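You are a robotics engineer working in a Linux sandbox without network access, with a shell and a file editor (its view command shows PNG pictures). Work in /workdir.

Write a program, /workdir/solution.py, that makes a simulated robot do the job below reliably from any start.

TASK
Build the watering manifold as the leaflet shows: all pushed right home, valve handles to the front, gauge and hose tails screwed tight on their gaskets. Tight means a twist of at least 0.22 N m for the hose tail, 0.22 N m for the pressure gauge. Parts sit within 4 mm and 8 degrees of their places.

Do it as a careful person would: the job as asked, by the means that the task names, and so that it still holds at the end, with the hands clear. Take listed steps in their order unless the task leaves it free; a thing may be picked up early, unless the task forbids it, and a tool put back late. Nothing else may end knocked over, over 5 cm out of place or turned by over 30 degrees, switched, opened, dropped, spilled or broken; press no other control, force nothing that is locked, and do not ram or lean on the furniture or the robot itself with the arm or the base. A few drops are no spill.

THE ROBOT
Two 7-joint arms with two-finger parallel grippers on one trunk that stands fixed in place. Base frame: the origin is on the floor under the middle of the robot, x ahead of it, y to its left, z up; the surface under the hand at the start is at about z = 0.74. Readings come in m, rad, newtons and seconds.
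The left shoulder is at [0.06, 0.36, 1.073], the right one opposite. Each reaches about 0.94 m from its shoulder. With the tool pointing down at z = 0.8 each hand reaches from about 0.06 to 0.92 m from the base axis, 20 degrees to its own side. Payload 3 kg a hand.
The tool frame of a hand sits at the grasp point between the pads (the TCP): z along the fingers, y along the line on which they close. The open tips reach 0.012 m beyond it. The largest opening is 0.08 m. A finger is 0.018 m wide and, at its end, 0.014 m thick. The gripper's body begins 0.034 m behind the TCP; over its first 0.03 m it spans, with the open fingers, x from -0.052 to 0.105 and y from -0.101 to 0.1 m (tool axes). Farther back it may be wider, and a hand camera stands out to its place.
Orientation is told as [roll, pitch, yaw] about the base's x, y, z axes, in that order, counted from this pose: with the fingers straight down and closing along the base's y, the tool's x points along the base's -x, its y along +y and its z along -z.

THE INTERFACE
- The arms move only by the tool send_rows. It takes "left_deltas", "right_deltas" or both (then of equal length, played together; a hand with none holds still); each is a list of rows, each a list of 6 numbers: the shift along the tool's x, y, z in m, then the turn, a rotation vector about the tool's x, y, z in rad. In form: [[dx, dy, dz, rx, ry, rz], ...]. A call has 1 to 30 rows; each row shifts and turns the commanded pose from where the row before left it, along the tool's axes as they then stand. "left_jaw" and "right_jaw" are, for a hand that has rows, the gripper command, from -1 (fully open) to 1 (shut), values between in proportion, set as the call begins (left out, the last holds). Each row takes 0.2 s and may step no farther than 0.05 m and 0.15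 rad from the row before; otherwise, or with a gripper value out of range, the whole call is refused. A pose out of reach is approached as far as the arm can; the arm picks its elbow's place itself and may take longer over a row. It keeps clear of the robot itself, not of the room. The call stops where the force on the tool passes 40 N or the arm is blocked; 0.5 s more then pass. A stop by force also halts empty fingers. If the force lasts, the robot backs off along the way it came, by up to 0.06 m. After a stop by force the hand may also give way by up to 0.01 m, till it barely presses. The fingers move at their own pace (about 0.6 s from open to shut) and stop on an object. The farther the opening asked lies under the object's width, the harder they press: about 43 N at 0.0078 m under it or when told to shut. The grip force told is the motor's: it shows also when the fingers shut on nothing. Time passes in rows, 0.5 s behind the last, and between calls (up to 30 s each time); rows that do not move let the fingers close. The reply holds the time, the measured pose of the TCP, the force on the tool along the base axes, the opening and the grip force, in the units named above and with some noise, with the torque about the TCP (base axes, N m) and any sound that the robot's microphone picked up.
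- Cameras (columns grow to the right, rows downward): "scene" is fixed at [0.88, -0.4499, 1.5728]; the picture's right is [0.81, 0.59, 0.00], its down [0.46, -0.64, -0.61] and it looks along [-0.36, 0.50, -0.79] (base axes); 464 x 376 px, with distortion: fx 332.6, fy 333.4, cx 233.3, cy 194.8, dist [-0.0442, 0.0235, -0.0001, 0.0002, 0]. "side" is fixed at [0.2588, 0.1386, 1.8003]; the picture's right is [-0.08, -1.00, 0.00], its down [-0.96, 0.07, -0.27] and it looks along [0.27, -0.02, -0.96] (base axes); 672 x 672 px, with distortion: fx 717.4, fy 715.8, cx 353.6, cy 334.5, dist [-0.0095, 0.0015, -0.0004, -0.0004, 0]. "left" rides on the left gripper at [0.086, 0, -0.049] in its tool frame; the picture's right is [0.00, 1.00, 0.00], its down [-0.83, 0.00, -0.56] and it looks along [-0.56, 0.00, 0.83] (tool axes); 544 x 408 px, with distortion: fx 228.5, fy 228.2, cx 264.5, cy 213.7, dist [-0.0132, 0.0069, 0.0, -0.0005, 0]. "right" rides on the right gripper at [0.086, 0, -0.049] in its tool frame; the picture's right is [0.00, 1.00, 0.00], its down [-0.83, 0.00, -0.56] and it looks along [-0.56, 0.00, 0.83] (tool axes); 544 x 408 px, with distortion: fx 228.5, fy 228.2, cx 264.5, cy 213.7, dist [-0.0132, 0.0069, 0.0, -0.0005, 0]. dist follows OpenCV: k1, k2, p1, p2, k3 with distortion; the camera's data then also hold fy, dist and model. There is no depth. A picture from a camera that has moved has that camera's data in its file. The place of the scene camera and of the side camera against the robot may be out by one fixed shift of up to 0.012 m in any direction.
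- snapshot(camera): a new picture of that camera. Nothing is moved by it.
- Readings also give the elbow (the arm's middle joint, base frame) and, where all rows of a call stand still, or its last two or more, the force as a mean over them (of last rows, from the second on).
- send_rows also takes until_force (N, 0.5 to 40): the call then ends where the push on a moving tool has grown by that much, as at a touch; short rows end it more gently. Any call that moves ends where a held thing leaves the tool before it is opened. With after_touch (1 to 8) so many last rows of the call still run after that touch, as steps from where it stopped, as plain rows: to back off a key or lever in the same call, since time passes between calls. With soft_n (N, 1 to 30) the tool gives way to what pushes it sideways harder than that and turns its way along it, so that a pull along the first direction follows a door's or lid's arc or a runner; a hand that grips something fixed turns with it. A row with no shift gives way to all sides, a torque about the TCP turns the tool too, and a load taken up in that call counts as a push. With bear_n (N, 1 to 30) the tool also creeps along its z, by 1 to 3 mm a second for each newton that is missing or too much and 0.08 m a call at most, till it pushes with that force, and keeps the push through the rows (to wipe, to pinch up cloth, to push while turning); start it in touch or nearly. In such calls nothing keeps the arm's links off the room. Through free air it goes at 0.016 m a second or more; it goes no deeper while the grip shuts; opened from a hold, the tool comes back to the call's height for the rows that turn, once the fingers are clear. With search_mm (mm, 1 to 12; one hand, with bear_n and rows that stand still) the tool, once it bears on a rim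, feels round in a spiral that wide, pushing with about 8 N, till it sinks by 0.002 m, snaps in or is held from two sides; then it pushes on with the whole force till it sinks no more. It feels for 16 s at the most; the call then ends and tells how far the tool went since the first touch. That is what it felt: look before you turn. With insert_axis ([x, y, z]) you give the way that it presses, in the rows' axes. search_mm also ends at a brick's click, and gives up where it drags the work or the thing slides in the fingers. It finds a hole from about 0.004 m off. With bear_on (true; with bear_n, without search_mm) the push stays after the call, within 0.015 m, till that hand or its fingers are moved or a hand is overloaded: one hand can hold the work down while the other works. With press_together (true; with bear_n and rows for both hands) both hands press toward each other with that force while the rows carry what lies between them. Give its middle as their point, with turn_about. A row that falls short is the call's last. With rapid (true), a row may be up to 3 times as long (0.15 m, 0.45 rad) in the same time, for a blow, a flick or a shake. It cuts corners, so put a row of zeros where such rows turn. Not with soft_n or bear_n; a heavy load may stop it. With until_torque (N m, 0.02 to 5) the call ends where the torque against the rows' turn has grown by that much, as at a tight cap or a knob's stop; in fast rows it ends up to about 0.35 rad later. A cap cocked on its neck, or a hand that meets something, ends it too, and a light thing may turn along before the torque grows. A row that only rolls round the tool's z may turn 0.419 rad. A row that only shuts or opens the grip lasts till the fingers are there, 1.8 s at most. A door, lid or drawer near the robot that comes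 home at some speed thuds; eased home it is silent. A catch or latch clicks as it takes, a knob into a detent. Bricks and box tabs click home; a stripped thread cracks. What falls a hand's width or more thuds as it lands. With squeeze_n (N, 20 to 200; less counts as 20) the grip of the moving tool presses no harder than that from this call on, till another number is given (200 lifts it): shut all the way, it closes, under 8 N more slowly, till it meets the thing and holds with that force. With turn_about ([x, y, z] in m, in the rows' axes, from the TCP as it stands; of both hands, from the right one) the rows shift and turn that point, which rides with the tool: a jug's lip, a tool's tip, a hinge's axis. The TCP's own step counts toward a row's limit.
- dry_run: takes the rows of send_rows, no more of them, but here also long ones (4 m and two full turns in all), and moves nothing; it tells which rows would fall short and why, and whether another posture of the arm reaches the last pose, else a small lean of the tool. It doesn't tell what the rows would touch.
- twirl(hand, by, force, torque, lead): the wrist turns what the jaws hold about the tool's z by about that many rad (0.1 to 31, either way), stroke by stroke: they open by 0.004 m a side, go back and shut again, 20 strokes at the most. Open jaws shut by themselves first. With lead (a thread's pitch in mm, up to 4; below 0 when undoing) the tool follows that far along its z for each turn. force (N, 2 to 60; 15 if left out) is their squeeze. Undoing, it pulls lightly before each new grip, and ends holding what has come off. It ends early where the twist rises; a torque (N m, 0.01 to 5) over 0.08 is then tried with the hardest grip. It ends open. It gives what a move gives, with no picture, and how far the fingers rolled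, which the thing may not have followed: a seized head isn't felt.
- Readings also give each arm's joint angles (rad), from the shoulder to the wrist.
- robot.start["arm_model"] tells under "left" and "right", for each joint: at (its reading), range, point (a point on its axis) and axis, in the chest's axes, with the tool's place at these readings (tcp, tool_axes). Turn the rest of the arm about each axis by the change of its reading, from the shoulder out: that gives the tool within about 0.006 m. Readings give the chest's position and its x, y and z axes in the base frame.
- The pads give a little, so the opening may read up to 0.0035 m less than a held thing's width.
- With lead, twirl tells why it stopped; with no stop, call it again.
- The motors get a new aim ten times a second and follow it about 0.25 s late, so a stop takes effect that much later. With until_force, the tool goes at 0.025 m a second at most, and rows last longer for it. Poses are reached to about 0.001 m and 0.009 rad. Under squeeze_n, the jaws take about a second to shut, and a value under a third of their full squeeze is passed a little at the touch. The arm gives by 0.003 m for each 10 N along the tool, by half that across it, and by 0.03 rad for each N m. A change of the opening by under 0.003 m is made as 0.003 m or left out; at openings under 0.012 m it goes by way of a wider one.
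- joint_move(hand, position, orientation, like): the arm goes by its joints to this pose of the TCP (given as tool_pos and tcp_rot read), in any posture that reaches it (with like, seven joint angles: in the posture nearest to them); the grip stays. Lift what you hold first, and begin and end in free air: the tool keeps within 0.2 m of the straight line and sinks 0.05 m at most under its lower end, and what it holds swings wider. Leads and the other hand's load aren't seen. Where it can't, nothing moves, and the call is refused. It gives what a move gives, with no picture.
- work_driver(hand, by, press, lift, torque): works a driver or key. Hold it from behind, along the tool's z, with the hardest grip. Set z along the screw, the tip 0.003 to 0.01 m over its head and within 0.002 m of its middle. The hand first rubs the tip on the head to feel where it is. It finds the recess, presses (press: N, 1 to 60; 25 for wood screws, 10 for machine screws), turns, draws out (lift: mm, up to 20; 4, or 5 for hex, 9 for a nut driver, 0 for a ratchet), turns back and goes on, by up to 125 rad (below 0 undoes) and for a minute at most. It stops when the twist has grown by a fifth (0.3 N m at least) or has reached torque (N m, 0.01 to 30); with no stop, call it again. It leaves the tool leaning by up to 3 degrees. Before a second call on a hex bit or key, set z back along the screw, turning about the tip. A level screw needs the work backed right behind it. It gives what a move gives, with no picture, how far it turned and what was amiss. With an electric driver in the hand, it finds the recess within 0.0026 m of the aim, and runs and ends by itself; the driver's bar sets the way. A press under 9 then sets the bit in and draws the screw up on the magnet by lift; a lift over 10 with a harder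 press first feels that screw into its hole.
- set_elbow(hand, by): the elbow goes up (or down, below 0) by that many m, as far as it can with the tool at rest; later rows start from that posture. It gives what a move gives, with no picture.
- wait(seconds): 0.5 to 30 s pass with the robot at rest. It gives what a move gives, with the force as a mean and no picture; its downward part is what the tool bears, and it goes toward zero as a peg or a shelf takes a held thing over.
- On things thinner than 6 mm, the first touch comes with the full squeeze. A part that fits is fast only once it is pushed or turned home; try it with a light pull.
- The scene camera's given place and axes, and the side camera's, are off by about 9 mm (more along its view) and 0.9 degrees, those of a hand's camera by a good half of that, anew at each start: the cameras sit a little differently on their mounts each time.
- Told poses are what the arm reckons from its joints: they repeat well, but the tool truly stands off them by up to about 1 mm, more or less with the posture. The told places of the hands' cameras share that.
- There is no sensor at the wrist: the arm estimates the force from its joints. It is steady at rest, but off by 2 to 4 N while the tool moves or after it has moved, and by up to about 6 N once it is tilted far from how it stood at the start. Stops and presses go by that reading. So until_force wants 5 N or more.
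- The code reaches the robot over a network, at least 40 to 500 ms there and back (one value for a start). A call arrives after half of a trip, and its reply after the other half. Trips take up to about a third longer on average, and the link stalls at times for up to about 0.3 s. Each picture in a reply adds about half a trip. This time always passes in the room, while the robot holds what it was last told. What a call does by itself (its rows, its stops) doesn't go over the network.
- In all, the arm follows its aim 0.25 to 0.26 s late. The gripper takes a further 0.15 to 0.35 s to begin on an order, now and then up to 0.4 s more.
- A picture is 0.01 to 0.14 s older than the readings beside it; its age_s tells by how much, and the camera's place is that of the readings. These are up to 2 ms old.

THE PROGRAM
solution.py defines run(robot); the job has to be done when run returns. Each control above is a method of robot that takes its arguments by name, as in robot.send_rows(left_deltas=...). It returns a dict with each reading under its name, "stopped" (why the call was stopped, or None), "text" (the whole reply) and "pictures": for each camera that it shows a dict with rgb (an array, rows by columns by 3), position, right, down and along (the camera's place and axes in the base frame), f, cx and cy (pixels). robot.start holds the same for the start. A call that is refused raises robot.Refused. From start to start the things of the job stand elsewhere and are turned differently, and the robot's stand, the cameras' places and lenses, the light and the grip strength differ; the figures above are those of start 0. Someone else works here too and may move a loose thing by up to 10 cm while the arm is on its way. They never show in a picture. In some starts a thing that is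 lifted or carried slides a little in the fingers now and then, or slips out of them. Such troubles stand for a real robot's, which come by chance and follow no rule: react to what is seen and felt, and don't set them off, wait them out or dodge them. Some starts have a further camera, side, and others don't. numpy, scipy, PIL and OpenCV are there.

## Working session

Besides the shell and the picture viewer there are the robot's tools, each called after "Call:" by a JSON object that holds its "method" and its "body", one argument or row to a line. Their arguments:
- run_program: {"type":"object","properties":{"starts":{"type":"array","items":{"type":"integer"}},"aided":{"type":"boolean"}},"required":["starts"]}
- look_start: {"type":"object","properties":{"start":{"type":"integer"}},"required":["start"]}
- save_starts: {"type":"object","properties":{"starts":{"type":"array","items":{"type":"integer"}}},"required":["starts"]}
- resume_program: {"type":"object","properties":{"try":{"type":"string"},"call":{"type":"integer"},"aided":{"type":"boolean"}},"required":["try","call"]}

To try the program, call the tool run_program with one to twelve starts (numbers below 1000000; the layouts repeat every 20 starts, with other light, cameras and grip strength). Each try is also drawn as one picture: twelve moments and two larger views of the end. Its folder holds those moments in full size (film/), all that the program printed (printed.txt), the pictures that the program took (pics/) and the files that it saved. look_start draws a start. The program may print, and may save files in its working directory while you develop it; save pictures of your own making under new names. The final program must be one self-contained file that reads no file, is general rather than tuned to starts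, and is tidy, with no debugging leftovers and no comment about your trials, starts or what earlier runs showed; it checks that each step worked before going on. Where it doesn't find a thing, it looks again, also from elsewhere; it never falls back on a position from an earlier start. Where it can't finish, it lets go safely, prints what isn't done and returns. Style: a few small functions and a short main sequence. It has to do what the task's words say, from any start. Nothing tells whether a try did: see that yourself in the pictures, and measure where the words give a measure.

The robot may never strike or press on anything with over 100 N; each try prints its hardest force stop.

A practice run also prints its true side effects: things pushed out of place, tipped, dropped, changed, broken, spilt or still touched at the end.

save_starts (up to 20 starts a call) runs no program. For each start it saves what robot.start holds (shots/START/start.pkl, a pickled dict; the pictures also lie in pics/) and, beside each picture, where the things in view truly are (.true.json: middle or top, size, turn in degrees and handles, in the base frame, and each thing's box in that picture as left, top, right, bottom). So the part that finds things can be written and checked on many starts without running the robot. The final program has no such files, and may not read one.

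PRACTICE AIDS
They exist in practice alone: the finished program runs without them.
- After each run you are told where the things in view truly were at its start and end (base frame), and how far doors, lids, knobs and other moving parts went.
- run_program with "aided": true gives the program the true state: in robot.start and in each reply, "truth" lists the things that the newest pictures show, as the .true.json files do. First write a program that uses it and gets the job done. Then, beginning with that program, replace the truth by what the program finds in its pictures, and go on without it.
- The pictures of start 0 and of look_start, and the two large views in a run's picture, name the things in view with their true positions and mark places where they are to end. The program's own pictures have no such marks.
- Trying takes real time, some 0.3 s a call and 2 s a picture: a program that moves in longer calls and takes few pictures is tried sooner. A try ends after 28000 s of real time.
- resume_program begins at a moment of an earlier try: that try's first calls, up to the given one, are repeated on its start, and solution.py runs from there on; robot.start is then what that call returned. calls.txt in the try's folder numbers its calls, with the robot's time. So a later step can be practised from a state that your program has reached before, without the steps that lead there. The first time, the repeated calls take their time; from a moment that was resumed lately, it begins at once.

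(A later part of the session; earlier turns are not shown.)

```bash
cd /workdir; cat src/g_plan.py src/h_look.py
```

```text
# ---------------------------------------------------------------- planning

@dataclass
class Kind:
    """How a part is handled."""
    height: float  # where it is gripped, over its foot
    width: float  # its width there
    depth: float  # how far it goes onto its stem
    slide: float  # how far it may slide in the fingers and still be held


KINDS = {'end': Kind(0.022, 0.032, 0.022, 0.02), 'riser': Kind(0.058, 0.026, 0.0275, 0.02),
         'valve': Kind(0.05, 0.04, 0.024, 0.02), 'fallen valve': Kind(0.078, 0.026, 0, 0),
         'gasket': Kind(0.005, 0.034, 0.014, 0), 'fallen gasket': Kind(0.0135, 0.034, 0.014, 0),
         'adaptor': Kind(0.028, 0.036, 0.024, 0.02), 'tail': Kind(0.018, 0.034, 0.0105, 0.01),
         'gauge': Kind(0.046, 0.05, 0.0105, 0.01)}
PITCHES = deg([0, -15, 15, -27, 27, 42, 55])
SPINS = [frame(yaw=yaw) for yaw in deg(np.arange(0, 360, 15))]
PLAY = 0.016  # by this much the jaws are wider than a part when they come and go
TOUCH = 0.0022  # a smaller gap counts as touching
SHIFT_COST, TWIST_COST = 5, 2


def kind(thing):
    """A fallen valve has its handle in the way and is taken by its spigot; a gasket off its peg, by the very tips."""
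    name, pose = thing.name.split()[-1], thing.pose
    fallen = {'valve': pose.tilt > 1, 'gasket': pose.tilt > 0.05 or pose.pos[2] < TABLE + 0.017}.get(name)
    return KINDS['fallen ' + name if fallen else name]


@dataclass
class Plan:
    """An arm takes a thing by a grip (the tool in the thing's frame) and brings it to a goal, against a way."""
    cost: float
    arm: Arm
    thing: Thing
    grip: Pose
    opening: float
    goal: Pose
    way: np.ndarray
    seeming: np.ndarray = None  # how far off the thing seemed in the hand's camera just after it was gripped

    def seat(self, out=0.0):
        """The pose of the tool when the thing is that far from its goal."""
        return (self.goal @ self.grip).moved(self.way * out)

    def gap(self):
        """How far the held thing still is from its goal."""
        return (self.arm.pose.pos - self.seat().pos) @ self.way

    def holds(self):
        """Whether the fingers stand as far apart as the thing is wide at its grip."""
        width = self.arm.read('width')
        return width > 0.012 if self.opening == OPEN else -0.005 < width - kind(self.thing).width < 0.004

    def poses(self):
        return way_in(self.thing.pose @ self.grip, UP) + way_in(self.seat(), self.way)


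def way_in(pose, way):
    """The poses on the way to a pose, the last first: from above, and then against that way."""
    steps = (0, 0), (0.02, 0), (0.045, 0), (0.045, 0.04), (0.045, 0.08)
    return [pose.moved(way * out + UP * up) for out, up in steps]


def lowest(pose, boxes):
    return (pose @ corners(boxes))[:, 2].min() - TABLE


def clearance(poses, boxes, *clouds):
    """For each pose of the tool and each cloud of points: how far the tool's boxes stay from it, up to 2 cm."""
    points, owners = np.vstack(clouds), np.repeat(np.arange(len(clouds)), [len(cloud) for cloud in clouds])
    low, high = boxes[:, 0].min(0) - 0.02, boxes[:, 1].max(0) + 0.02
    gaps = np.full((len(poses), len(clouds)), 0.02)
    for pose, row in zip(poses, gaps):
        local = pose.inverse() @ points
        near = np.flatnonzero((local[:, 0] > low[0]) & (local[:, 0] < high[0]))
        near = near[((local[near] > low) & (local[near] < high)).all(1)]
        beyond = np.maximum(boxes[:, None, 0] - local[near], local[near] - boxes[:, None, 1])
        np.minimum.at(row, owners[near], beyond.max(-1).min(0))
    return gaps


def crowding(gaps):
    """The cost of such gaps: the first is that to what is fixed, the others are to parts that could be shifted."""
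    if gaps[0] < TOUCH:
        return np.inf
    return SHIFT_COST * np.sum(gaps < TOUCH) + 3 * max(1 - gaps[gaps >= TOUCH].min() / 0.012, 0) ** 2


def costs(arm, poses, way, boxes, clouds):
    """How awkward each pose is for the arm, when it comes in against that way; infinite where it can't."""
    keys = np.round([np.r_[pose.pos * 10, pose.rot.ravel()] for pose in poses], 2) + 0.0
    _, first, back = np.unique(keys, axis=0, return_index=True, return_inverse=True)
    poses, cost = [poses[k] for k in first], np.full(len(first), np.inf)
    angles, slack = arm.linkage.solve(poses)
    slack = np.minimum(slack, arm.linkage.solve([pose.moved(way * 0.04 + UP * 0.06) for pose in poses])[1])
    elbow_room = cKDTree(np.vstack(clouds)).query(arm.linkage.forward(angles)[2][:, 5])[0]
    clouds = [cloud[np.linalg.norm(cloud - poses[0].pos, axis=1) < 0.36] for cloud in clouds]
    for k in np.flatnonzero((slack > 0.04) & (elbow_room > 0.075)):
        if lowest(poses[k], boxes) > 0.001:
            lean = np.pi - poses[k].tilt
            cost[k] = (crowding(clearance(way_in(poses[k], way), boxes, *clouds).min(0)) + lean * (0.6 + 0.4 * lean)
                       + 0.1 * abs(angles[k, 6]) + 2 * max(1 - slack[k] / 0.4, 0) ** 2)
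    return cost[back.ravel()]


def grips(thing, pitches, anyhow):
    """The ways to take a thing, across its axis or else anyhow: poses of the tool in the thing's frame."""
    back = kind(thing).height * (thing.name == 'gasket')  # a gasket stays ahead of the pads' middle at any pitch
    points, axis = [thing.pose @ (UP * (kind(thing).height - back))], thing.pose.axis
    if anyhow:
        points, yaws = [thing.middle + axis * shift for shift in (0, -0.008, 0.008)], deg(np.arange(0, 360, 15))
    elif 'valve' in thing.name and axis[2] > 0.9:
        yaws = thing.pose.yaw + deg([-30, -15, 0, 15, 30, 150, 165, 180, 195, 210])
    elif abs(axis[2]) < 0.99:
        yaws = np.arctan2(axis[1], axis[0]) + deg([0, 180])
    else:
        yaws = thing.pose.yaw + deg(np.arange(0, 360, 30 if thing.name == 'gasket' else 15))
    levels = [0.002 - lowest(hand([0, 0, 0], 0, pitch), hand_boxes(OPEN)) for pitch in pitches]
    return [thing.pose.inverse() @ (hand(point, yaw, pitch) @ frame(z=-back)).raised(level)
            for point in points for yaw in yaws for pitch, level in zip(pitches, levels)]


def best_plan(bench, arms, things, goals, way, pitches=PITCHES, limit=np.inf, anyhow=False):
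    """The least awkward way to bring one of the things to one of the goals, or None if it costs more than limit."""
    best = None
    for choice in (pitches[:1], pitches[1:]):
        for arm, thing in itertools.product(arms, things) if len(choice) else ():
            options, opening = grips(thing, choice, anyhow), OPEN if anyhow else kind(thing).width + PLAY
            boxes, others = hand_boxes(opening), [part for part in bench.loose() if part is not thing]
            skins = [part.skin for part in others]
            taking = costs(arm, [thing.pose @ grip for grip in options], UP, boxes, [bench.points(others), *skins])
            usable = [k for k in np.argsort(taking)[:10 if anyhow else None] if taking[k] < limit]
            if usable:
                placing = costs(arm, [goal @ options[k] for k in usable for goal in goals], way, boxes,
                                [bench.points(bench.loose()), *skins])
                total = taking[usable, None] + placing.reshape(len(usable), -1)
                k, goal = np.unravel_index(total.argmin(), total.shape)
                if total.min() < limit:
                    limit = total.min()
                    best = Plan(limit, arm, thing, options[usable[k]], opening, goals[goal], way)
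        if limit < 1.3:
            break
    return best


def blockers(bench, poses, opening, but=None):
    """The loose parts that the hand would touch at those poses."""
    return [part for part in bench.loose()
            if part is not but and clearance(poses, hand_boxes(opening), part.skin).min() < TOUCH]


def free_spots(bench, thing, busy):
    """A few spots with room around them, off the busy poses of a hand, by preference in reach of both arms."""
    spots, taken = bench.spots[:, :2], np.vstack([bench.points()] + [pose @ corners(hand_boxes(OPEN)) for pose in busy])
    room = cKDTree(taken[:, :2]).query(spots)[0]
    reach = np.array([np.linalg.norm(spots - arm.linkage.points[0, :2], axis=1) for arm in bench.arms])
    merit = np.minimum(room, 0.1) - 0.4 * np.maximum(reach.max(0) - 0.74, 0) - 0.4 * np.maximum(0.36 - reach.min(0), 0)
    merit = np.where(room > 0.05, merit - 0.02 * np.linalg.norm(spots - thing.middle[:2], axis=1), -np.inf)
    for _ in range(4):
        best = spots[merit.argmax()]
        if np.isfinite(merit.max()):
            yield np.r_[best, 0]
        merit[np.linalg.norm(spots - best, axis=1) < 0.1] = -np.inf


def plan_aside(bench, thing, busy, anyhow):
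    """A plan for putting a thing on a free spot, or None. Held across its axis, it is turned as upright as can be."""
    centred = thing.pose.moved(-thing.middle)
    hinge = unit(np.cross(centred.axis + X * 1e-6, UP))
    swings = [0] if anyhow else [centred.tilt] + [swing for swing in deg([87, 76, 0]) if swing < centred.tilt - 0.01]
    for swing, spot in itertools.product(swings, list(free_spots(bench, thing, busy))):
        turned = grounded(thing.shape, Pose(spot * 0, turn(hinge * swing)) @ centred)
        goals = [(spin @ turned).moved(spot + UP * 0.001) for spin in SPINS]
        plan = best_plan(bench, bench.arms, [thing], goals, UP, limit=SHIFT_COST, anyhow=anyhow)
        if plan:
            return plan
    return None


def holding_width(stem):
    return 0.036 if 'valve' in stem.name else 0.046


def swept(nut):
    """Points on the space through which a hand passes while it twirls the nut."""
    tool = nut.pose @ hand(UP * kind(nut).height)
    return np.array([tool @ (np.hypot(*np.abs(box[:, :2]).max(0)) * part * spin.rot[0] + UP * box[1, 2])
                     for box in hand_boxes(kind(nut).width + 0.008) for part in (0.6, 0.8, 1) for spin in SPINS])


def hold_path(bench, arm, stem, nut):
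    """The way on which an arm, camera down, comes to hold a valve by its handle or the adaptor by its foot.

    It stays under the other hand, which twirls the nut. Returns the cost and the poses, None if there is no way.
    """
    front, boxes = bench.fixtures[0].pose.yaw, hand_boxes(holding_width(stem))
    seats = [nut.pose @ spin @ hand(UP * kind(nut).height) for spin in SPINS]
    if np.isinf(costs(bench.other(arm), seats, UP, hand_boxes(OPEN), [bench.points(bench.loose() + [stem])])).all():
        return np.inf, None
    if 'valve' in stem.name:
        point, yaws = frame(*stem.pose.pos, front) @ (-0.0355, 0, 0.0175), {0: 0, 4: 1, -4: 1}
    else:
        point, yaws = stem.pose @ (0, 0, 0.006), {yaw: yaw / 200 for yaw in (15, 25, 35, 45, 60, 75, 90)}
    clouds = [np.vstack([bench.points(bench.loose()), nut.skin])] + [part.skin for part in bench.loose()]
    twirling, options = swept(nut), []
    for yaw, pitch in itertools.product(yaws, (-62, -66, -70, -74, -77)):
        hold = hand(point, front + deg(yaw), deg(pitch))
        path = [(hold @ frame(z=-0.008 - out)).moved(UP * up)
                for out, up in ((0.035, 0.06), (0.035, 0.03), (0.035, 0), (0.015, 0), (0, 0))]
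        gaps = clearance(path, boxes, *clouds).min(0)
        gaps[0] = min(gaps[0], clearance(path[-1:], boxes, twirling).min())
        cost, slack = crowding(gaps) + yaws[yaw], arm.linkage.solve(path)[1].min()
        if slack > 0.04:
            options.append((cost + max(1 - slack / 0.2, 0), path, True))
        stage = hand(path[0].pos + [-0.03, 0.15 * arm.side, 0.05], front, deg(-30))  # from here the elbow swings aside
        options.append((cost + TWIST_COST, [stage] + path, False))
    for cost, path, sure in sorted(options, key=lambda option: option[0]):
        if np.isfinite(cost) and (sure or arm.reaches(path)):
            return cost, path
    return np.inf, None
# ---------------------------------------------------------------- getting about and looking

# Where the left hand looks from (x, y, yaw, pitch); the right one mirrors it.
OUTLOOKS = ((0.4, 0.42, 0, 0.35), (0.62, 0.4, 0, 0.55), (0.7, 0.26, -1.3, 0.55), (0.62, 0.1, 0, 0.55),
            (0.4, 0.14, 0, 0.35))
CAMERA_AT, CAMERA_ALONG = np.array([0.086, 0, -0.049]), np.array([-0.56, 0, 0.83])
NEAR, FAR = (4, 3, 2, 1.5), (16, 12, 8, 5, 3, 2, 1.5)  # how far, in pixels, edges are sought in each round of a fit


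def cross(bench, arm, goal, opening=None):
    """Takes the hand up, across and down to goal, nowhere higher than it takes to stay clear of everything."""
    path, posture = arm.route(goal)
    held = arm.load.grip.inverse() @ arm.load.thing.shape.skin if arm.load else np.array([-Y, Y]) * 0.04
    boxes = np.vstack([hand_boxes(OPEN), [[held.min(0) - 0.012, held.max(0) + 0.012]]])
    points = bench.points(without=[arm.load.thing] if arm.load else [])

    def clear(pose):
        return lowest(pose, boxes) > 0.08 and clearance([pose], boxes, points).min() > 0.015

    levels, rows = np.arange(0.84, HIGH, 0.01), np.arange(len(path))
    needed = [next((level for level in levels if clear(pose.raised(level))), HIGH) for pose in path]
    path = [pose.raised(np.max(needed - 0.025 * np.maximum(abs(rows - row) - 1, 0))) for row, pose in enumerate(path)]
    if path[0].pos[2] > arm.aim.pos[2]:
        arm.move(path[0])
    arm.swing(path, posture, opening)
    if path[-1].pos[2] > goal.pos[2]:
        arm.move(goal)


def park(bench, arm):
    goal = hand([0.33, 0.56 * arm.side, HIGH])
    if np.linalg.norm(arm.aim.pos - goal.pos) > 0.02:
        cross(bench, arm, goal)


def travel(bench, arm, goal, opening=None):
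    if not bench.other(arm).busy:
        park(bench, bench.other(arm))
    cross(bench, arm, goal, opening)


def look_from(bench, arm, choices):
    """For each list of poses, a view from the first one that is in easy reach and clear."""
    views = []
    for poses in choices:
        good = (arm.linkage.solve(poses)[1] > 0.15) & (clearance(poses, hand_boxes(OPEN), bench.points())[:, 0] > 0.015)
        if good.any():
            travel(bench, arm, poses[good.argmax()], OPEN)
            views.append(arm.look())
    return views


def aimed(point, yaw, pitch, distance):
    """The pose of the tool in which its camera looks at a point."""
    tool = hand([0, 0, 0], yaw, pitch)
    return tool.moved(point - tool @ (CAMERA_AT + distance * CAMERA_ALONG))


def learn_camera(bench, arm):
    """Looks at the manifold and the strip from several sides to learn how the camera sits. Returns the views."""
    middle, views = bench.fixtures[1].pose.pos + [0.04, 0, 0.02], []
    for further in (0, 0.03, 0.06):
        views += look_from(bench, arm, [
            [aimed(middle + Y * aside * arm.side, yaw * less * arm.side, pitch, 0.21 + further)
             for aside in (0, 0.05, 0.1, 0.15) for less in (1, 0.8)]
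            for yaw, pitch in ((1, 0), (0, 0), (0, 0.6), (-1.3, 0.15), (-2.6, 0.3))])
        if calibrate(arm, views, bench.fixtures) > 0.55:
            return views
        arm.camera.mount = np.zeros(6)
        bench.find_fixtures(Evidence(views))
    raise Trouble(f'the {arm.name} camera does not show the manifold as it should be')


def survey(bench):
    """Looks over the whole table, each time from somewhat other places, and takes stock."""
    views, shift = [], 0.45 * np.sin(2.4 * bench.surveys)
    bench.surveys += 1
    for arm in bench.arms:
        own = look_from(bench, arm, [[hand([x, y * arm.side, 1.04], (yaw + more) * arm.side, pitch)
                                      for more in (shift, 0)] for x, y, yaw, pitch in OUTLOOKS])
        arm.camera.learn_green(own)
        views += own
    evidence = Evidence(views)
    if bench.calibrated:
        bench.find_fixtures(evidence, known=bench.fixtures[:1])
        refine(bench.fixtures[1], views, FAR)
    else:
        bench.find_fixtures(evidence)
        bench.map_table(evidence)
        for arm in reversed(bench.arms):
            views += learn_camera(bench, arm)
        evidence, bench.calibrated = Evidence(views), True
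    bench.find_parts(evidence, views)
    bench.map_table(evidence)


def check_unmoved(bench, view):
    """Makes sure that the view shows no bare table where a loose part is thought to be."""
    for part in bench.loose():
        points = part.pose @ part.shape.inside
        points = points[view.shows(points) & (np.linalg.norm(points - view.pose.pos, axis=1) < 0.3)]
        if len(points) > 40 and view.sample(view.paints(), view.project(points))[:, HUES['table']].mean() > 0.5:
            raise Trouble(f'the {part.name} is not where it was')


def locate(thing, view):
    """Lays a loose part on its edges in the view, seeking further off if they are not where they were expected."""
    expected = thing.pose
    for reaches in (NEAR, FAR):
        if refine(thing, [view], reaches) > 0.35:
            return
        thing.pose = expected
    raise Trouble(f'the {thing.name} is not seen where it should be')


def sighting(name, home, views):
    """Such a part as the views show it on its stem, however far on and however turned; None if it is not there."""
    yaws = deg(np.arange(0, 360, 20)) if 'valve' in name else [0]
    seated = Thing(name, home, mounted=True)
    outs = np.arange(0, kind(seated).depth + 0.002, 0.004)
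    guesses = [replace(seated, pose=home @ frame(z=out, yaw=yaw)) for out in outs for yaw in yaws]
    guesses = sorted(guesses, key=lambda guess: -likeness(guess, views))[:4] + [seated]
    spread = np.r_[0.001 + 0.002 * np.abs(home.axis), 0.03, 0.03, 0.15]
    ratings = [(refine(guess, views, NEAR, spread), likeness(guess, views)) for guess in guesses]
    best = np.argmax(np.sum(ratings, axis=1))
    return guesses[best] if np.prod(ratings[best]) > 0.1 else None


def look_at_stem(bench, name, home, stem):
    """Looks from two sides whether such a part has stayed on its stem. Returns it, or None."""
    arm = bench.arms[int(home.pos[1] < 0)]
    bench.parts.append(Thing(name, home, mounted=True))
    views = look_from(bench, arm, [[aimed(home.pos + UP * 0.02, yaw * less, 0.15, distance)
                                    for distance in (0.2, 0.23, 0.27) for less in (1, 0.6)] for yaw in (-0.7, 0.7)])
    return sighting(name, home, views)


def misplacement(stem, home, view):
    """How far sideways from home the mouth of the stem is: a good half of what the one view shows."""
    seen, mouth = replace(stem), home @ (UP * 0.01)
    lean = 0.03 * stem.fitted
    if refine(seen, [view], NEAR, (0.0015, 0.0015, 0.0005, lean, lean, 5 * lean)) < 0.35:
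        return np.zeros(3)
    shift = seen.pose @ (stem.pose.inverse() @ mouth) - mouth
    return 0.6 * (shift - home.axis * (shift @ home.axis))


def slid(grip, values):
    """The grip after the thing has shifted along the tool's axes and tipped between the pads."""
    return grip @ frame(*values[:3], pitch=values[3]).inverse()


def in_hand(view, plan, values, spread):
    """Fits the held thing to a view. Returns how it has slid, and the share of its contours that was met."""
    return fit_edges([view], [plan.thing.shape], lambda values: [view.tool @ slid(plan.grip, values).inverse()],
                     values, np.array(spread))


def check_grip(view, plan):
    """Corrects the grip if the view shows that the thing has slid since it was taken."""
    then, now = [unit(-UP @ tool.rot * [1, 0, 1]) for tool in (plan.thing.pose @ plan.grip, view.tool)]
    downs = [now] if now @ then > 0.9 else [then, unit(then + now), now]
    _, kept = in_hand(view, plan, plan.seeming, (0.0003, 0.0003, 0.0003, 0.005))
    slides, pitches = np.arange(0, kind(plan.thing).slide, 0.003), np.arange(-3, 4) * 0.08
    fits = [in_hand(view, plan, plan.seeming + np.r_[down * slide, pitch], (0.0003, 0.0003, 0.001, 0.03))
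            for down, slide, pitch in itertools.product(downs, slides, pitches)]
    values, met = max(fits, key=lambda fit: fit[1])
    if met > kept + 0.15 and (kept < 0.2 or plan.thing.name != 'stop end'):  # the cap shows little more than a circle
        plan.grip = slid(plan.grip, values - plan.seeming)


def gasket_slide(view, plan):
    """How far the view shows the held gasket below its place between the pads."""
    rings = {slide: Thing('gasket', view.tool @ frame(z=slide) @ plan.grip.inverse())
             for slide in np.arange(-2, 16) / 1000}
    slide = max(rings, key=lambda slide: likeness(rings[slide], [view]))
    return slide if likeness(rings[slide], [view]) > 0.45 else np.inf
```

```bash
cd /workdir; cat src/a_head.py src/d_arm.py src/j_main.py
```

```text
"""Builds the watering manifold with two arms, guided by the two hand cameras."""
import itertools
from collections import Counter
from contextlib import contextmanager, suppress
from dataclasses import dataclass, replace

import cv2
import numpy as np
from scipy.ndimage import distance_transform_edt, map_coordinates
from scipy.optimize import least_squares
from scipy.spatial import cKDTree
from scipy.spatial.transform import Rotation

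TABLE = 0.74
X, Y, UP = np.eye(3)
deg = np.radians


class Trouble(Exception):
    """A step did not work."""


def turn(vector):
    return Rotation.from_rotvec(vector).as_matrix()


def unit(vectors):
    return vectors / (np.linalg.norm(vectors, axis=-1, keepdims=True) + 1e-12)


def wrap(angle):
    return (angle + np.pi) % (2 * np.pi) - np.pi


@dataclass(eq=False)
class Pose:
    pos: np.ndarray
    rot: np.ndarray

    def __matmul__(self, other):
        """Chains two poses, or carries points from this frame into its parent."""
        if isinstance(other, Pose):
            return Pose(self @ other.pos, self.rot @ other.rot)
        return np.asarray(other) @ self.rot.T + self.pos

    def inverse(self):
        return Pose(-self.pos @ self.rot, self.rot.T)

    def moved(self, shift):
        return Pose(self.pos + shift, self.rot)

    def raised(self, level):
        """The pose, lifted to that height if it is lower."""
        return self.moved(UP * max(level - self.pos[2], 0))

    @property
    def axis(self):
        return self.rot[:, 2]

    @property
    def tilt(self):
        return np.arccos(np.clip(self.rot[2, 2], -1, 1))

    @property
    def yaw(self):
        return np.arctan2(self.rot[1, 0], self.rot[0, 0])


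def frame(x=0.0, y=0.0, z=0.0, yaw=0.0, pitch=0.0):
    return Pose(np.array([x, y, z]), turn(UP * yaw) @ turn(Y * pitch))
# ---------------------------------------------------------------- arms

DOWN = Pose(np.zeros(3), np.diag([-1.0, 1.0, -1.0]))
OPEN = 0.08
HIGH = 1.08  # at this height a hand passes over everything


def hand(position, yaw=0.0, pitch=0.0):
    """A pose of the tool. Its fingers close level; a positive pitch lifts its camera."""
    return frame(*position, yaw, pitch) @ DOWN


def rotation_between(first, second):
    return Rotation.from_matrix(second @ np.swapaxes(first, -1, -2)).as_rotvec()


def apart(first, second):
    return np.linalg.norm(first.pos - second.pos) + 0.3 * np.linalg.norm(rotation_between(first.rot, second.rot))


class Linkage:
    """The kinematics of one arm, for many postures at once."""

    def __init__(self, model, chest):
        self.at, self.range = np.array(model['at']), np.array(model['range']).T
        self.points, self.axes = chest @ model['point'], unit(np.array(model['axis']) @ chest.rot.T)
        facing = Rotation.from_matrix(np.transpose(model['tool_axes'])).as_matrix()
        self.tool = chest @ Pose(np.array(model['tcp']), facing)

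    def forward(self, angles):
        """The tool's position and rotation, and a point and the direction of each joint's axis."""
        rot, shift, points, axes = np.tile(np.eye(3), (len(angles), 1, 1)), 0, [], []
        for point, axis, angle in zip(self.points, self.axes, (angles - self.at).T):
            points.append(rot @ point + shift)
            axes.append(rot @ axis)
            rot = rot @ turn(np.outer(angle, axis))
            shift = points[-1] - rot @ point
        return rot @ self.tool.pos + shift, rot @ self.tool.rot, np.stack(points, 1), np.stack(axes, 1)

    def solve(self, poses):
        """Joint angles for each pose, elbow up, and their slack to the limits (below 0: out of reach)."""
        goal, facing = np.array([p.pos for p in poses]), np.array([p.rot for p in poses])
        wrist, middle = goal - 0.2 * facing[..., 2] - self.points[0], self.range.mean(0)
        angles, freedom = np.tile([0.0, 0.3, 0.0, 2.0, 0.0, 0.85, 0.0], (len(poses), 1)), np.arange(7) != 2
        angles[:, 0] = self.axes[0, 2] * np.arctan2(wrist[:, 1], wrist[:, 0])
        _, rot, _, axes = self.forward(angles)
        angles[:, 6] = (rotation_between(rot, facing) * axes[:, 6]).sum(1)
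        for _ in range(20):
            position, rot, points, axes = self.forward(angles)
            error = np.c_[goal - position, 0.3 * rotation_between(rot, facing)]
            rates = np.concatenate([np.cross(axes, position[:, None] - points), 0.3 * axes], -1) * freedom[:, None]
            push = np.linalg.solve(np.swapaxes(rates, 1, 2) @ rates + 1e-4 * np.eye(6), error[..., None])
            step = (rates @ push)[..., 0]
            angles = wrap(angles + step / np.maximum(np.abs(step).max(1, keepdims=True) / 0.3, 1) - middle) + middle
        slack = np.minimum(angles - self.range[0], self.range[1] - angles)
        slack[:, 3] = np.minimum(slack[:, 3], angles[:, 3] - 0.5)
        return angles, np.where(np.linalg.norm(error, axis=1) < 0.001, slack.min(1), -1)


class Arm:
    """One arm with its gripper and camera. The arms share one dict of the newest readings."""

    def __init__(self, robot, name, readings):
        self.robot, self.name, self.readings = robot, name, readings
        self.side, self.camera = (1 if name == 'left' else -1), Camera()
        chest = Pose(np.array(readings['chest position']), np.transpose(readings['chest axes']))
        self.linkage = Linkage(readings['arm_model'][name], chest)
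        self.aim, self.load = self.pose, None  # the commanded pose, and the plan for the thing that is carried
        self.busy = False  # it holds a stem for the other arm

    def read(self, what):
        return np.array(self.readings[f'{self.name}_{what}'])

    @property
    def pose(self):
        return Pose(self.read('tool_pos'), Rotation.from_euler('xyz', self.read('tcp_rot')).as_matrix()) @ DOWN

    def ask(self, control, **arguments):
        try:
            return getattr(self.robot, control)(**arguments)
        except self.robot.Refused as refusal:
            raise Trouble(f'{control} was refused: {refusal}') from refusal

    def call(self, control, **arguments):
        """Uses a control that leaves the tool at a pose of its own; returns why it stopped, if it did."""
        self.readings.update(self.ask(control, **arguments))
        self.aim = self.pose
        return self.readings['stopped'] or ''

    def rows(self, poses):
        steps = [a.inverse() @ b for a, b in zip([self.aim] + poses, poses)]
        return [np.r_[step.pos, Rotation.from_matrix(step.rot).as_rotvec()].tolist() for step in steps]

    def follow(self, poses, opening=None, **options):
        """Plays one row for each pose, and goes on if a held thing has only slid. Tells whether the tool got there."""
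        if opening is not None:
            options[f'{self.name}_jaw'] = float(np.clip(1 - 2 * opening / OPEN, -1, 1))
        slides = 0
        while poses:
            part, poses = poses[:30], poses[30:]
            stopped = self.call('send_rows', **{f'{self.name}_deltas': self.rows(part)}, **options)
            if self.load and self.read('width') < 0.008:
                self.load = None
                raise Trouble(f'the part has slipped out of the {self.name} hand')
            if 'left the tool' in stopped and slides < 5:
                poses, slides = part[np.argmin([apart(self.aim, pose) for pose in part]):] + poses, slides + 1
                continue
            shift, twist = self.aim.pos - part[-1].pos, rotation_between(part[-1].rot, self.aim.rot)
            if stopped or np.linalg.norm(shift) > 0.004 or np.linalg.norm(twist) > 0.04:
                return False
            self.aim = Pose(part[-1].pos + shift / 2, turn(twist / 2) @ part[-1].rot)
        return True

    def try_move(self, goal, pace=0.04, **options):
        """Goes straight to goal, by at most pace a row."""
        shift, twist = goal.pos - self.aim.pos, rotation_between(self.aim.rot, goal.rot)
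        count = int(max(np.linalg.norm(shift) / pace, np.linalg.norm(twist) / 0.13)) + 1
        return self.follow([Pose(self.aim.pos + shift * part, turn(twist * part) @ self.aim.rot)
                            for part in np.arange(1, count + 1) / count], **options)

    def move(self, goal, pace=0.04, **options):
        """Goes straight to goal. After a push the arm may end a little off, and then goes the rest of the way."""
        for _ in range(2):
            if self.try_move(goal, pace, **options):
                return
            if self.readings['stopped']:
                break
        raise Trouble(f'the {self.name} hand did not get there: {self.readings["stopped"] or "it fell short"}')

    def settle(self, goal, within=0.0004):
        """Corrects the position till it is as close as asked."""
        self.move(goal, 0.01)
        for _ in range(8):
            if np.linalg.norm(self.pose.pos - goal.pos) > within:
                self.move(goal)

    def jaws(self, opening, **options):
        self.follow([self.aim], opening, **options)
        return float(self.read('width'))

    def route(self, goal):
        """A path to goal that the joints can follow, and the posture, elbow up, in which it ends."""
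        (posture,), _ = self.linkage.solve([goal])
        positions, rots, _, _ = self.linkage.forward(np.linspace(self.read('joint angles'), posture, 200))
        positions[:, 2] = np.linspace(self.aim.pos[2], goal.pos[2], 200)
        turns = np.linalg.norm(rotation_between(rots[:-1], rots[1:]), axis=1)
        rows = np.cumsum(np.maximum(np.linalg.norm(np.diff(positions, axis=0), axis=1) / 0.035, turns / 0.11))
        inner = [Pose(positions[k], rots[k]) for k in np.searchsorted(rows, np.arange(1, rows[-1]))]
        return [self.aim, *inner, goal], posture

    def swing(self, path, posture, opening=None):
        """Follows a route through free air; where the arm gets tangled, it ends the way by its joints."""
        arrived = self.follow(path[1:], opening)
        if arrived and (self.load or np.abs(self.read('joint angles') - posture).max() < 0.9):
            return
        if self.readings['stopped']:
            raise Trouble(f'the {self.name} hand was stopped on its way: {self.readings["stopped"]}')
        goal = path[-1]
        self.try_move(self.aim.raised(HIGH))
        with suppress(Trouble):
            self.call('joint_move', hand=self.name, position=goal.raised(HIGH).pos.tolist(), like=posture.tolist(),
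                      orientation=Rotation.from_matrix(goal.rot @ DOWN.rot).as_euler('xyz').tolist())
        if self.aim.pos[2] > goal.pos[2] and np.linalg.norm((self.aim.pos - goal.pos)[:2]) > 0.01:
            self.move(goal.raised(self.aim.pos[2]))
        self.move(goal)

    def reaches(self, path):
        """Asks the robot whether the tool can go straight from pose to pose."""
        return 'short' not in self.ask('dry_run', **{f'{self.name}_deltas': self.rows(path)})['text']

    def look(self):
        picture = self.ask('snapshot', camera=self.name)['pictures'][self.name]
        return View(picture, self.camera, self.pose, float(self.read('width')))
# ---------------------------------------------------------------- the job

def free_hands(bench):
    """Puts what is still held back where it was taken, and lifts both hands."""
    for arm in bench.arms:
        plan = arm.load
        with suppress(Trouble):
            if plan:
                if apart(arm.pose, plan.seat()) < 0.05:
                    arm.move(plan.seat(0.05), 0.005)
                put_down(bench, replace(plan, goal=plan.thing.pose, way=UP))
        with suppress(Trouble):
            let_go(arm)
            arm.move(arm.aim.raised(1.0))


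def persist(bench, what, *steps):
    """Does the last of the steps. If it fails, frees the hands and does them all, a few times over."""
    for attempt in range(12):
        try:
            for step in steps if attempt else steps[-1:]:
                step()
            return
        except Trouble as trouble:
            print(f'{what}: {trouble}')
            free_hands(bench)
    raise Trouble(what)


def fit(bench, name, place):
    """Fits one part. After a mishap it first finds out whether the part is on its stem, and where all else is."""
    home = bench.fixtures[0].pose @ place
    stems = [part for part in bench.parts if part.fitted and part.name != 'gasket'
             and np.linalg.norm((part.pose.pos - home.pos)[:2]) < 0.02]
    stem = max(stems, key=lambda part: part.pose.pos[2], default=bench.fixtures[0])
    work = {'gasket': lay_gasket, 'hose tail': screw_on, 'gauge': screw_on}.get(name, push_on)

    def take_stock():
        stayed = (feel_for_gasket if name == 'gasket' else look_at_stem)(bench, name, home, stem)
        bench.parts = [part for part in bench.parts if part.fitted or not part.mounted] + ([stayed] if stayed else [])
        survey(bench)

    persist(bench, f'fitting the {name}', take_stock, lambda: work(bench, name, home, stem))


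def run(robot):
    bench = Bench(robot)
    try:
        persist(bench, 'finding the parts', lambda: survey(bench))
        for name, place in LEAFLET:
            fit(bench, name, place)
    except Trouble:
        done = sum(part.fitted for part in bench.parts)
        print('not done:', ', '.join(name for name, _ in LEAFLET[done:]))
    for arm in bench.arms:
        with suppress(Trouble):
            park(bench, arm)
```

```bash
cd /workdir; sed -n 145,170p runs/081_start41/full.txt | cut -c1-260; cat dev/ev.sh; cat dev/hook.py | head -80
```

```text
 879 #566     joint_move right [ 594.7  293.1 1081. ] F [-0.8, 1.6, 1.9] w 0.0359  
 891 #575 screw_on hose tail left  tilt 0>0 cost 0.6 tilts 0 0 yaws 0 0 [668.1 293.  914. ] -> [668.1 292.6 906.5]
 894 #577   v72 take hose tail met 0.70 [669.1 292.4 914. ] d [ 0.9 -0.5  0. ] [0. 0. 0.] true [0.668, 0.293, 0.936] y-32 t0
 900 #581     held w 0.0343 f 24.1
 900 #582     twirl left [668.1 292.7 929.2] F [1.8, -2.3, -0.3] w 0.0535  {'fingers rolled': 9.495, 'strokes': 4}
 931 #583     twirl left [667.2 293.1 926.4] F [0.5, -0.2, -0.4] w 0.0524  {'fingers rolled': 9.495, 'strokes': 4}
 971 #584     twirl left [667.7 291.3 924.8] F [-1.1, -1.1, -0.6] w 0.0528 the twist at the wrist rose to the torque asked for {'fingers rolled': 6.144, 'strokes': 4}
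1011 #587   v74 confirm hose tail SEEN met 0.60 like 0.93 d [-0.9  2.2  2.9] [ 3.4 -0.4  0. ] true [0.666, 0.293, 0.929] y-32 t1
1025 #595 STEP 14 hose tail
1025 #595 shift_aside hose tail left  tilt 112>25 cost 1.9 tilts 54 31 yaws -85 -70 [465.3  62.4 762.5] -> [ 424.  -146.4  748.1]
1041 #601   v75 take hose tail met 0.71 [465.9  61.9 762.5] d [ 0.7 -0.6  0. ] [-0.   0.   0.5] true [0.467, 0.042, 0.754] y-85 t112
1048 #606     held w 0.0345 f 24.3
1057 #610     let go gap 0.4 put_down
1060 #612 set_on hose tail left  tilt 0>0 cost 0.5 tilts 0 0 yaws -55 -45 [ 424.  -146.4  740. ] -> [667.8 197.6 906.5]
1064 #616   v77 take hose tail met 0.44 [ 423.7 -145.3  740. ] d [-0.3  1.1  0. ] [0. 0. 0.] true [0.422, -0.143, 0.761] y109 t0
1072 #621     held w 0.0352 f 23.9
1073 #623     send_rows left [527.2 -61.3 871.2] F [-0.6, -1.1, -0.3] w 0.0253 stopped in row 5 (left hand): the held thing left the tool 
1074 #624     send_rows left [667.4 197.3 969.7] F [-1.4, -2.4, 0.9] w 0.0  {'heard': 'thud'}
fitting the hose tail: the part has slipped out of the left hand
1091 #635   v79 look_at_stem hose tail NOT SEEN met 0.39 like 0.00 d [0. 0. 0.] [0. 0. 0.] true [0.668, 0.292, 0.928] y-32 t0
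1123 #656 survey 16 [] v81
1123 #656 shift_aside hose tail right  tilt 112>112 cost 0.3 tilts 0 0 yaws 30 30 [ 546.6 -131.7  762.5] -> [462.6 -50.2 763.5]
1143 #659   v91 take hose tail met 0.66 [ 545.9 -131.   762.5] d [-0.6  0.7  0. ] [-0.  -0.  -0.9] true [0.564, -0.121, 0.754] y31 t112
1150 #664     held w 0.0348 f 23.8
1157 #668     let go gap -0.4 put_down
1160 #670 shift_aside hose tail left  tilt 112>25 cost 1.9 tilts 26 59 yaws -149 -29 [462.6 -50.2 763.5] -> [422.7  58.4 748.1]
#!/bin/bash
# events of a run
grep -E "STEP|DROP|GIVEUP|^fitting|^finding|survey|shift_aside|40 N|USED|CRASH|NOT SEEN.*confirm|confirm.*NOT" /workdir/runs/$1/full.txt | awk '/STEP/{s=$0;next} {if(s){print s; s=""} print}' | sed -E 's/the (left|right) hand did not get there/\1/; s/; the commanded pose.*//; s/stopped in row [0-9]+ \((left|right) hand\): //; s/ +/ /g; s/yaws [-0-9]+ [-0-9]+//' | sed -E "s/(, )?'hose tail \[[^']*t11[12] [^']*'//g" | grep -v "TEST DROP" | cut -c1-${2:-210}
import pickle,sys,time,traceback
np.set_printoptions(precision=1,suppress=True,linewidth=220)
LOG=[]; G={'truth':None,'bench':None,'verbose':True}
OUT=open('full.txt','w')
def print(*a,_p=print):
    _p(*a,file=OUT,flush=True); t=' '.join(map(str,a))
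    if t.startswith(('not done','CRASH')) or 'END real' in t or 'GIVEUP' in t: _p(t[:200])
def P(*a): print('%4.0f'%(G['bench'].arms[0].readings['t'] if G['bench'] else 0),'#%d'%G.get('calls',0),*a)
def caller(n=2): return sys._getframe(n).f_code.co_name
def rv(r): return np.degrees(Rotation.from_matrix(r).as_rotvec())
TN={'riser':'white riser','red valve':'red outlet valve','blue valve':'blue outlet valve','yellow valve':'yellow outlet valve','adaptor':'threaded adaptor','stop end':'grey stop end','hose tail':'hose tail','gasket':'black gasket','gauge':'pressure gauge'}
def true(name,near):
    T=[t for t in G['truth'] or [] if t['name']==TN.get(name)]
    if not T: return ''
    t=min(T,key=lambda t:np.linalg.norm(np.array(t['centre'])-near)); return 'true %s y%d t%d'%(t['centre'],t['yaw'],t['tilt'])
def short(t): return 'UNTIL' if 'changed by as much as was asked' in t else t.replace('; the commanded pose is now the measured one','')[:150]
class Spy:
    def __init__(s,r): s.r=r; s.start=r.start; s.Refused=r.Refused
    def __getattr__(s,n):
        def f(**k):
            r=getattr(s.r,n)(**k); G['calls']=G.get('calls',0)+1
            if n=='snapshot': G['truth']=r.get('truth')
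            elif n not in ('dry_run','wait') and (r.get('stopped') or n!='send_rows' or 'search_mm' in k or r.get('sound') or 'microphone' in r['text'] or 'heard' in r['text']):
                h=k.get('hand') or ('left' if 'left_deltas' in k else 'right')
                P('   ',n,h,np.array(r[h+'_tool_pos'])*1000,'F',r[h+'_wrist_force'],'w',r[h+'_width'],short(r.get('stopped') or ''),{a:b for a,b in r.items() if not a.startswith(('left_','right_','chest','text','truth','pictures','stopped','stops so','left joints','right joints')) and a!='t'} or '')
            return r
        return f
_look=Arm.look
def look(s):
    v=_look(s); ok,png=cv2.imencode('.png',v.picture['rgb'])
    v.index=len(LOG); LOG.append(dict(tag=caller(),cam=s.name,pic={k:x for k,x in v.picture.items() if k!='rgb'},png=png,pose=(v.tool.pos,v.tool.rot),opening=v.opening,mount=s.camera.mount,green=s.camera.green,truth=G['truth'],fits=[])); return v
Arm.look=look
_fol=Arm.follow
def follow(s,poses,opening=None,**o):
    a=s.aim; r=_fol(s,poses,opening,**o)
    if not r and not s.readings['stopped']: P('    SHORT',caller(),caller(3),caller(4),len(poses),'from',a.pos*1000,'to',poses[-1].pos*1000,'err',(s.pose.pos-poses[-1].pos)*1000,rv(s.pose.rot@poses[-1].rot.T),'F',s.read('wrist_force'),'w',s.read('width'),'q',s.read('joint angles'))
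    return r
Arm.follow=follow
_fit=fit_edges
def fit_edges(*a,**k):
    r=_fit(*a,**k); G['met']=r[1]; G.setdefault('fits',[]).append(r); return r
_locate=locate
def locate(thing,view):
    p=thing.pose; who=caller()
    try: _locate(thing,view)
    finally:
        q=thing.pose; LOG[view.index]['fits'].append((thing.name,q.pos,q.rot))
        P('  v%d'%view.index,who,thing.name,'met %.2f'%G['met'],q.pos*1000,'d',(q.pos-p.pos)*1000,rv(q.rot@p.rot.T),true(thing.name,thing.middle))
_mis=misplacement
def misplacement(stem,home,view):
    r=_mis(stem,home,view); P('  v%d'%view.index,'misplacement',stem.name,'met %.2f'%G['met'],r*1000,true(stem.name,stem.middle)); return r
_cg=check_grip
def check_grip(view,plan):
    g=plan.grip; G['fits']=[]; thing=plan.thing
    try: _cg(view,plan)
    finally:
        q=view.tool@plan.grip.inverse(); p=view.tool@g.inverse(); LOG[view.index]['fits'].append((thing.name,q.pos,q.rot))
        T=[t for t in G['truth'] or [] if t['name']==TN[thing.name]]; c=p@CENTRE[thing.name.split()[-1]]; e=''
        if T:
            t=min(T,key=lambda t:np.linalg.norm(np.array(t['centre'])-c)); e='true-nominal(tool) %s t%d'%((np.array(t['centre'])-c)@view.tool.rot*1000,t['tilt'])
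        P('  v%d'%view.index,'held',thing.name,*['%s %.2f'%((v-plan.seeming)*[1000,1000,1000,57],m) for v,m in (G['fits'][0],max(G['fits'],key=lambda f:f[1]))],'USED' if plan.grip is not g else '',e,'F%.1f'%plan.arm.read('grip_force'))
CENTRE={'end':[0,0,0.0138],'riser':[0,0,0.035],'valve':[0.0105,0,0.038],'adaptor':[0,0,0.025],'gasket':[0,0,0],'tail':[0,0,0.0213],'gauge':[0,0,0.022]}
_si=sighting
def sighting(name,home,views):
    G['fits']=[]; r=_si(name,home,views); t=r or Thing(name,home); LOG[views[0].index]['fits'].append((name,t.pose.pos,t.pose.rot))
    P('  v%d'%views[0].index,caller(),name,'SEEN' if r else 'NOT SEEN','met %.2f like %.2f'%(max(m for v,m in G['fits']),likeness(t,views)),'d',(t.pose.pos-home.pos)*1000,rv(t.pose.rot@home.rot.T),true(name,t.middle)); return r
_lg=let_go
def let_go(arm):
    if arm.load: P('    let go gap %.1f'%(arm.load.gap()*1000),caller())
    _lg(arm)
_take=take
def take(bench,plan):
    a=plan.thing.pose@plan.grip; b=plan.goal@plan.grip
    P(G.pop('who',None) or caller(),plan.thing.name,plan.arm.name,'ANYHOW'*(plan.opening==OPEN),'tilt %d>%d'%(np.degrees(plan.thing.pose.tilt),np.degrees(plan.goal.tilt)),'cost %.1f'%plan.cost,'tilts %d %d'%(180-np.degrees(a.tilt),180-np.degrees(b.tilt)),'yaws %d %d'%(np.degrees((a@DOWN).yaw),np.degrees((b@DOWN).yaw)),plan.thing.pose.pos*1000,'->',plan.goal.pos*1000)
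    _take(bench,plan); P('    held w %.4f f %.1f'%(plan.arm.read('width'),plan.arm.read('grip_force')))
_gs=gasket_slide
def gasket_slide(view,plan):
    r=_gs(view,plan); P('  v%d'%view.index,'ring slide %.0f'%(r*1000),'w %.4f F %.1f'%(plan.arm.read('width'),G['sg'])); return r
_sg=steady_grip
def steady_grip(arm):
```

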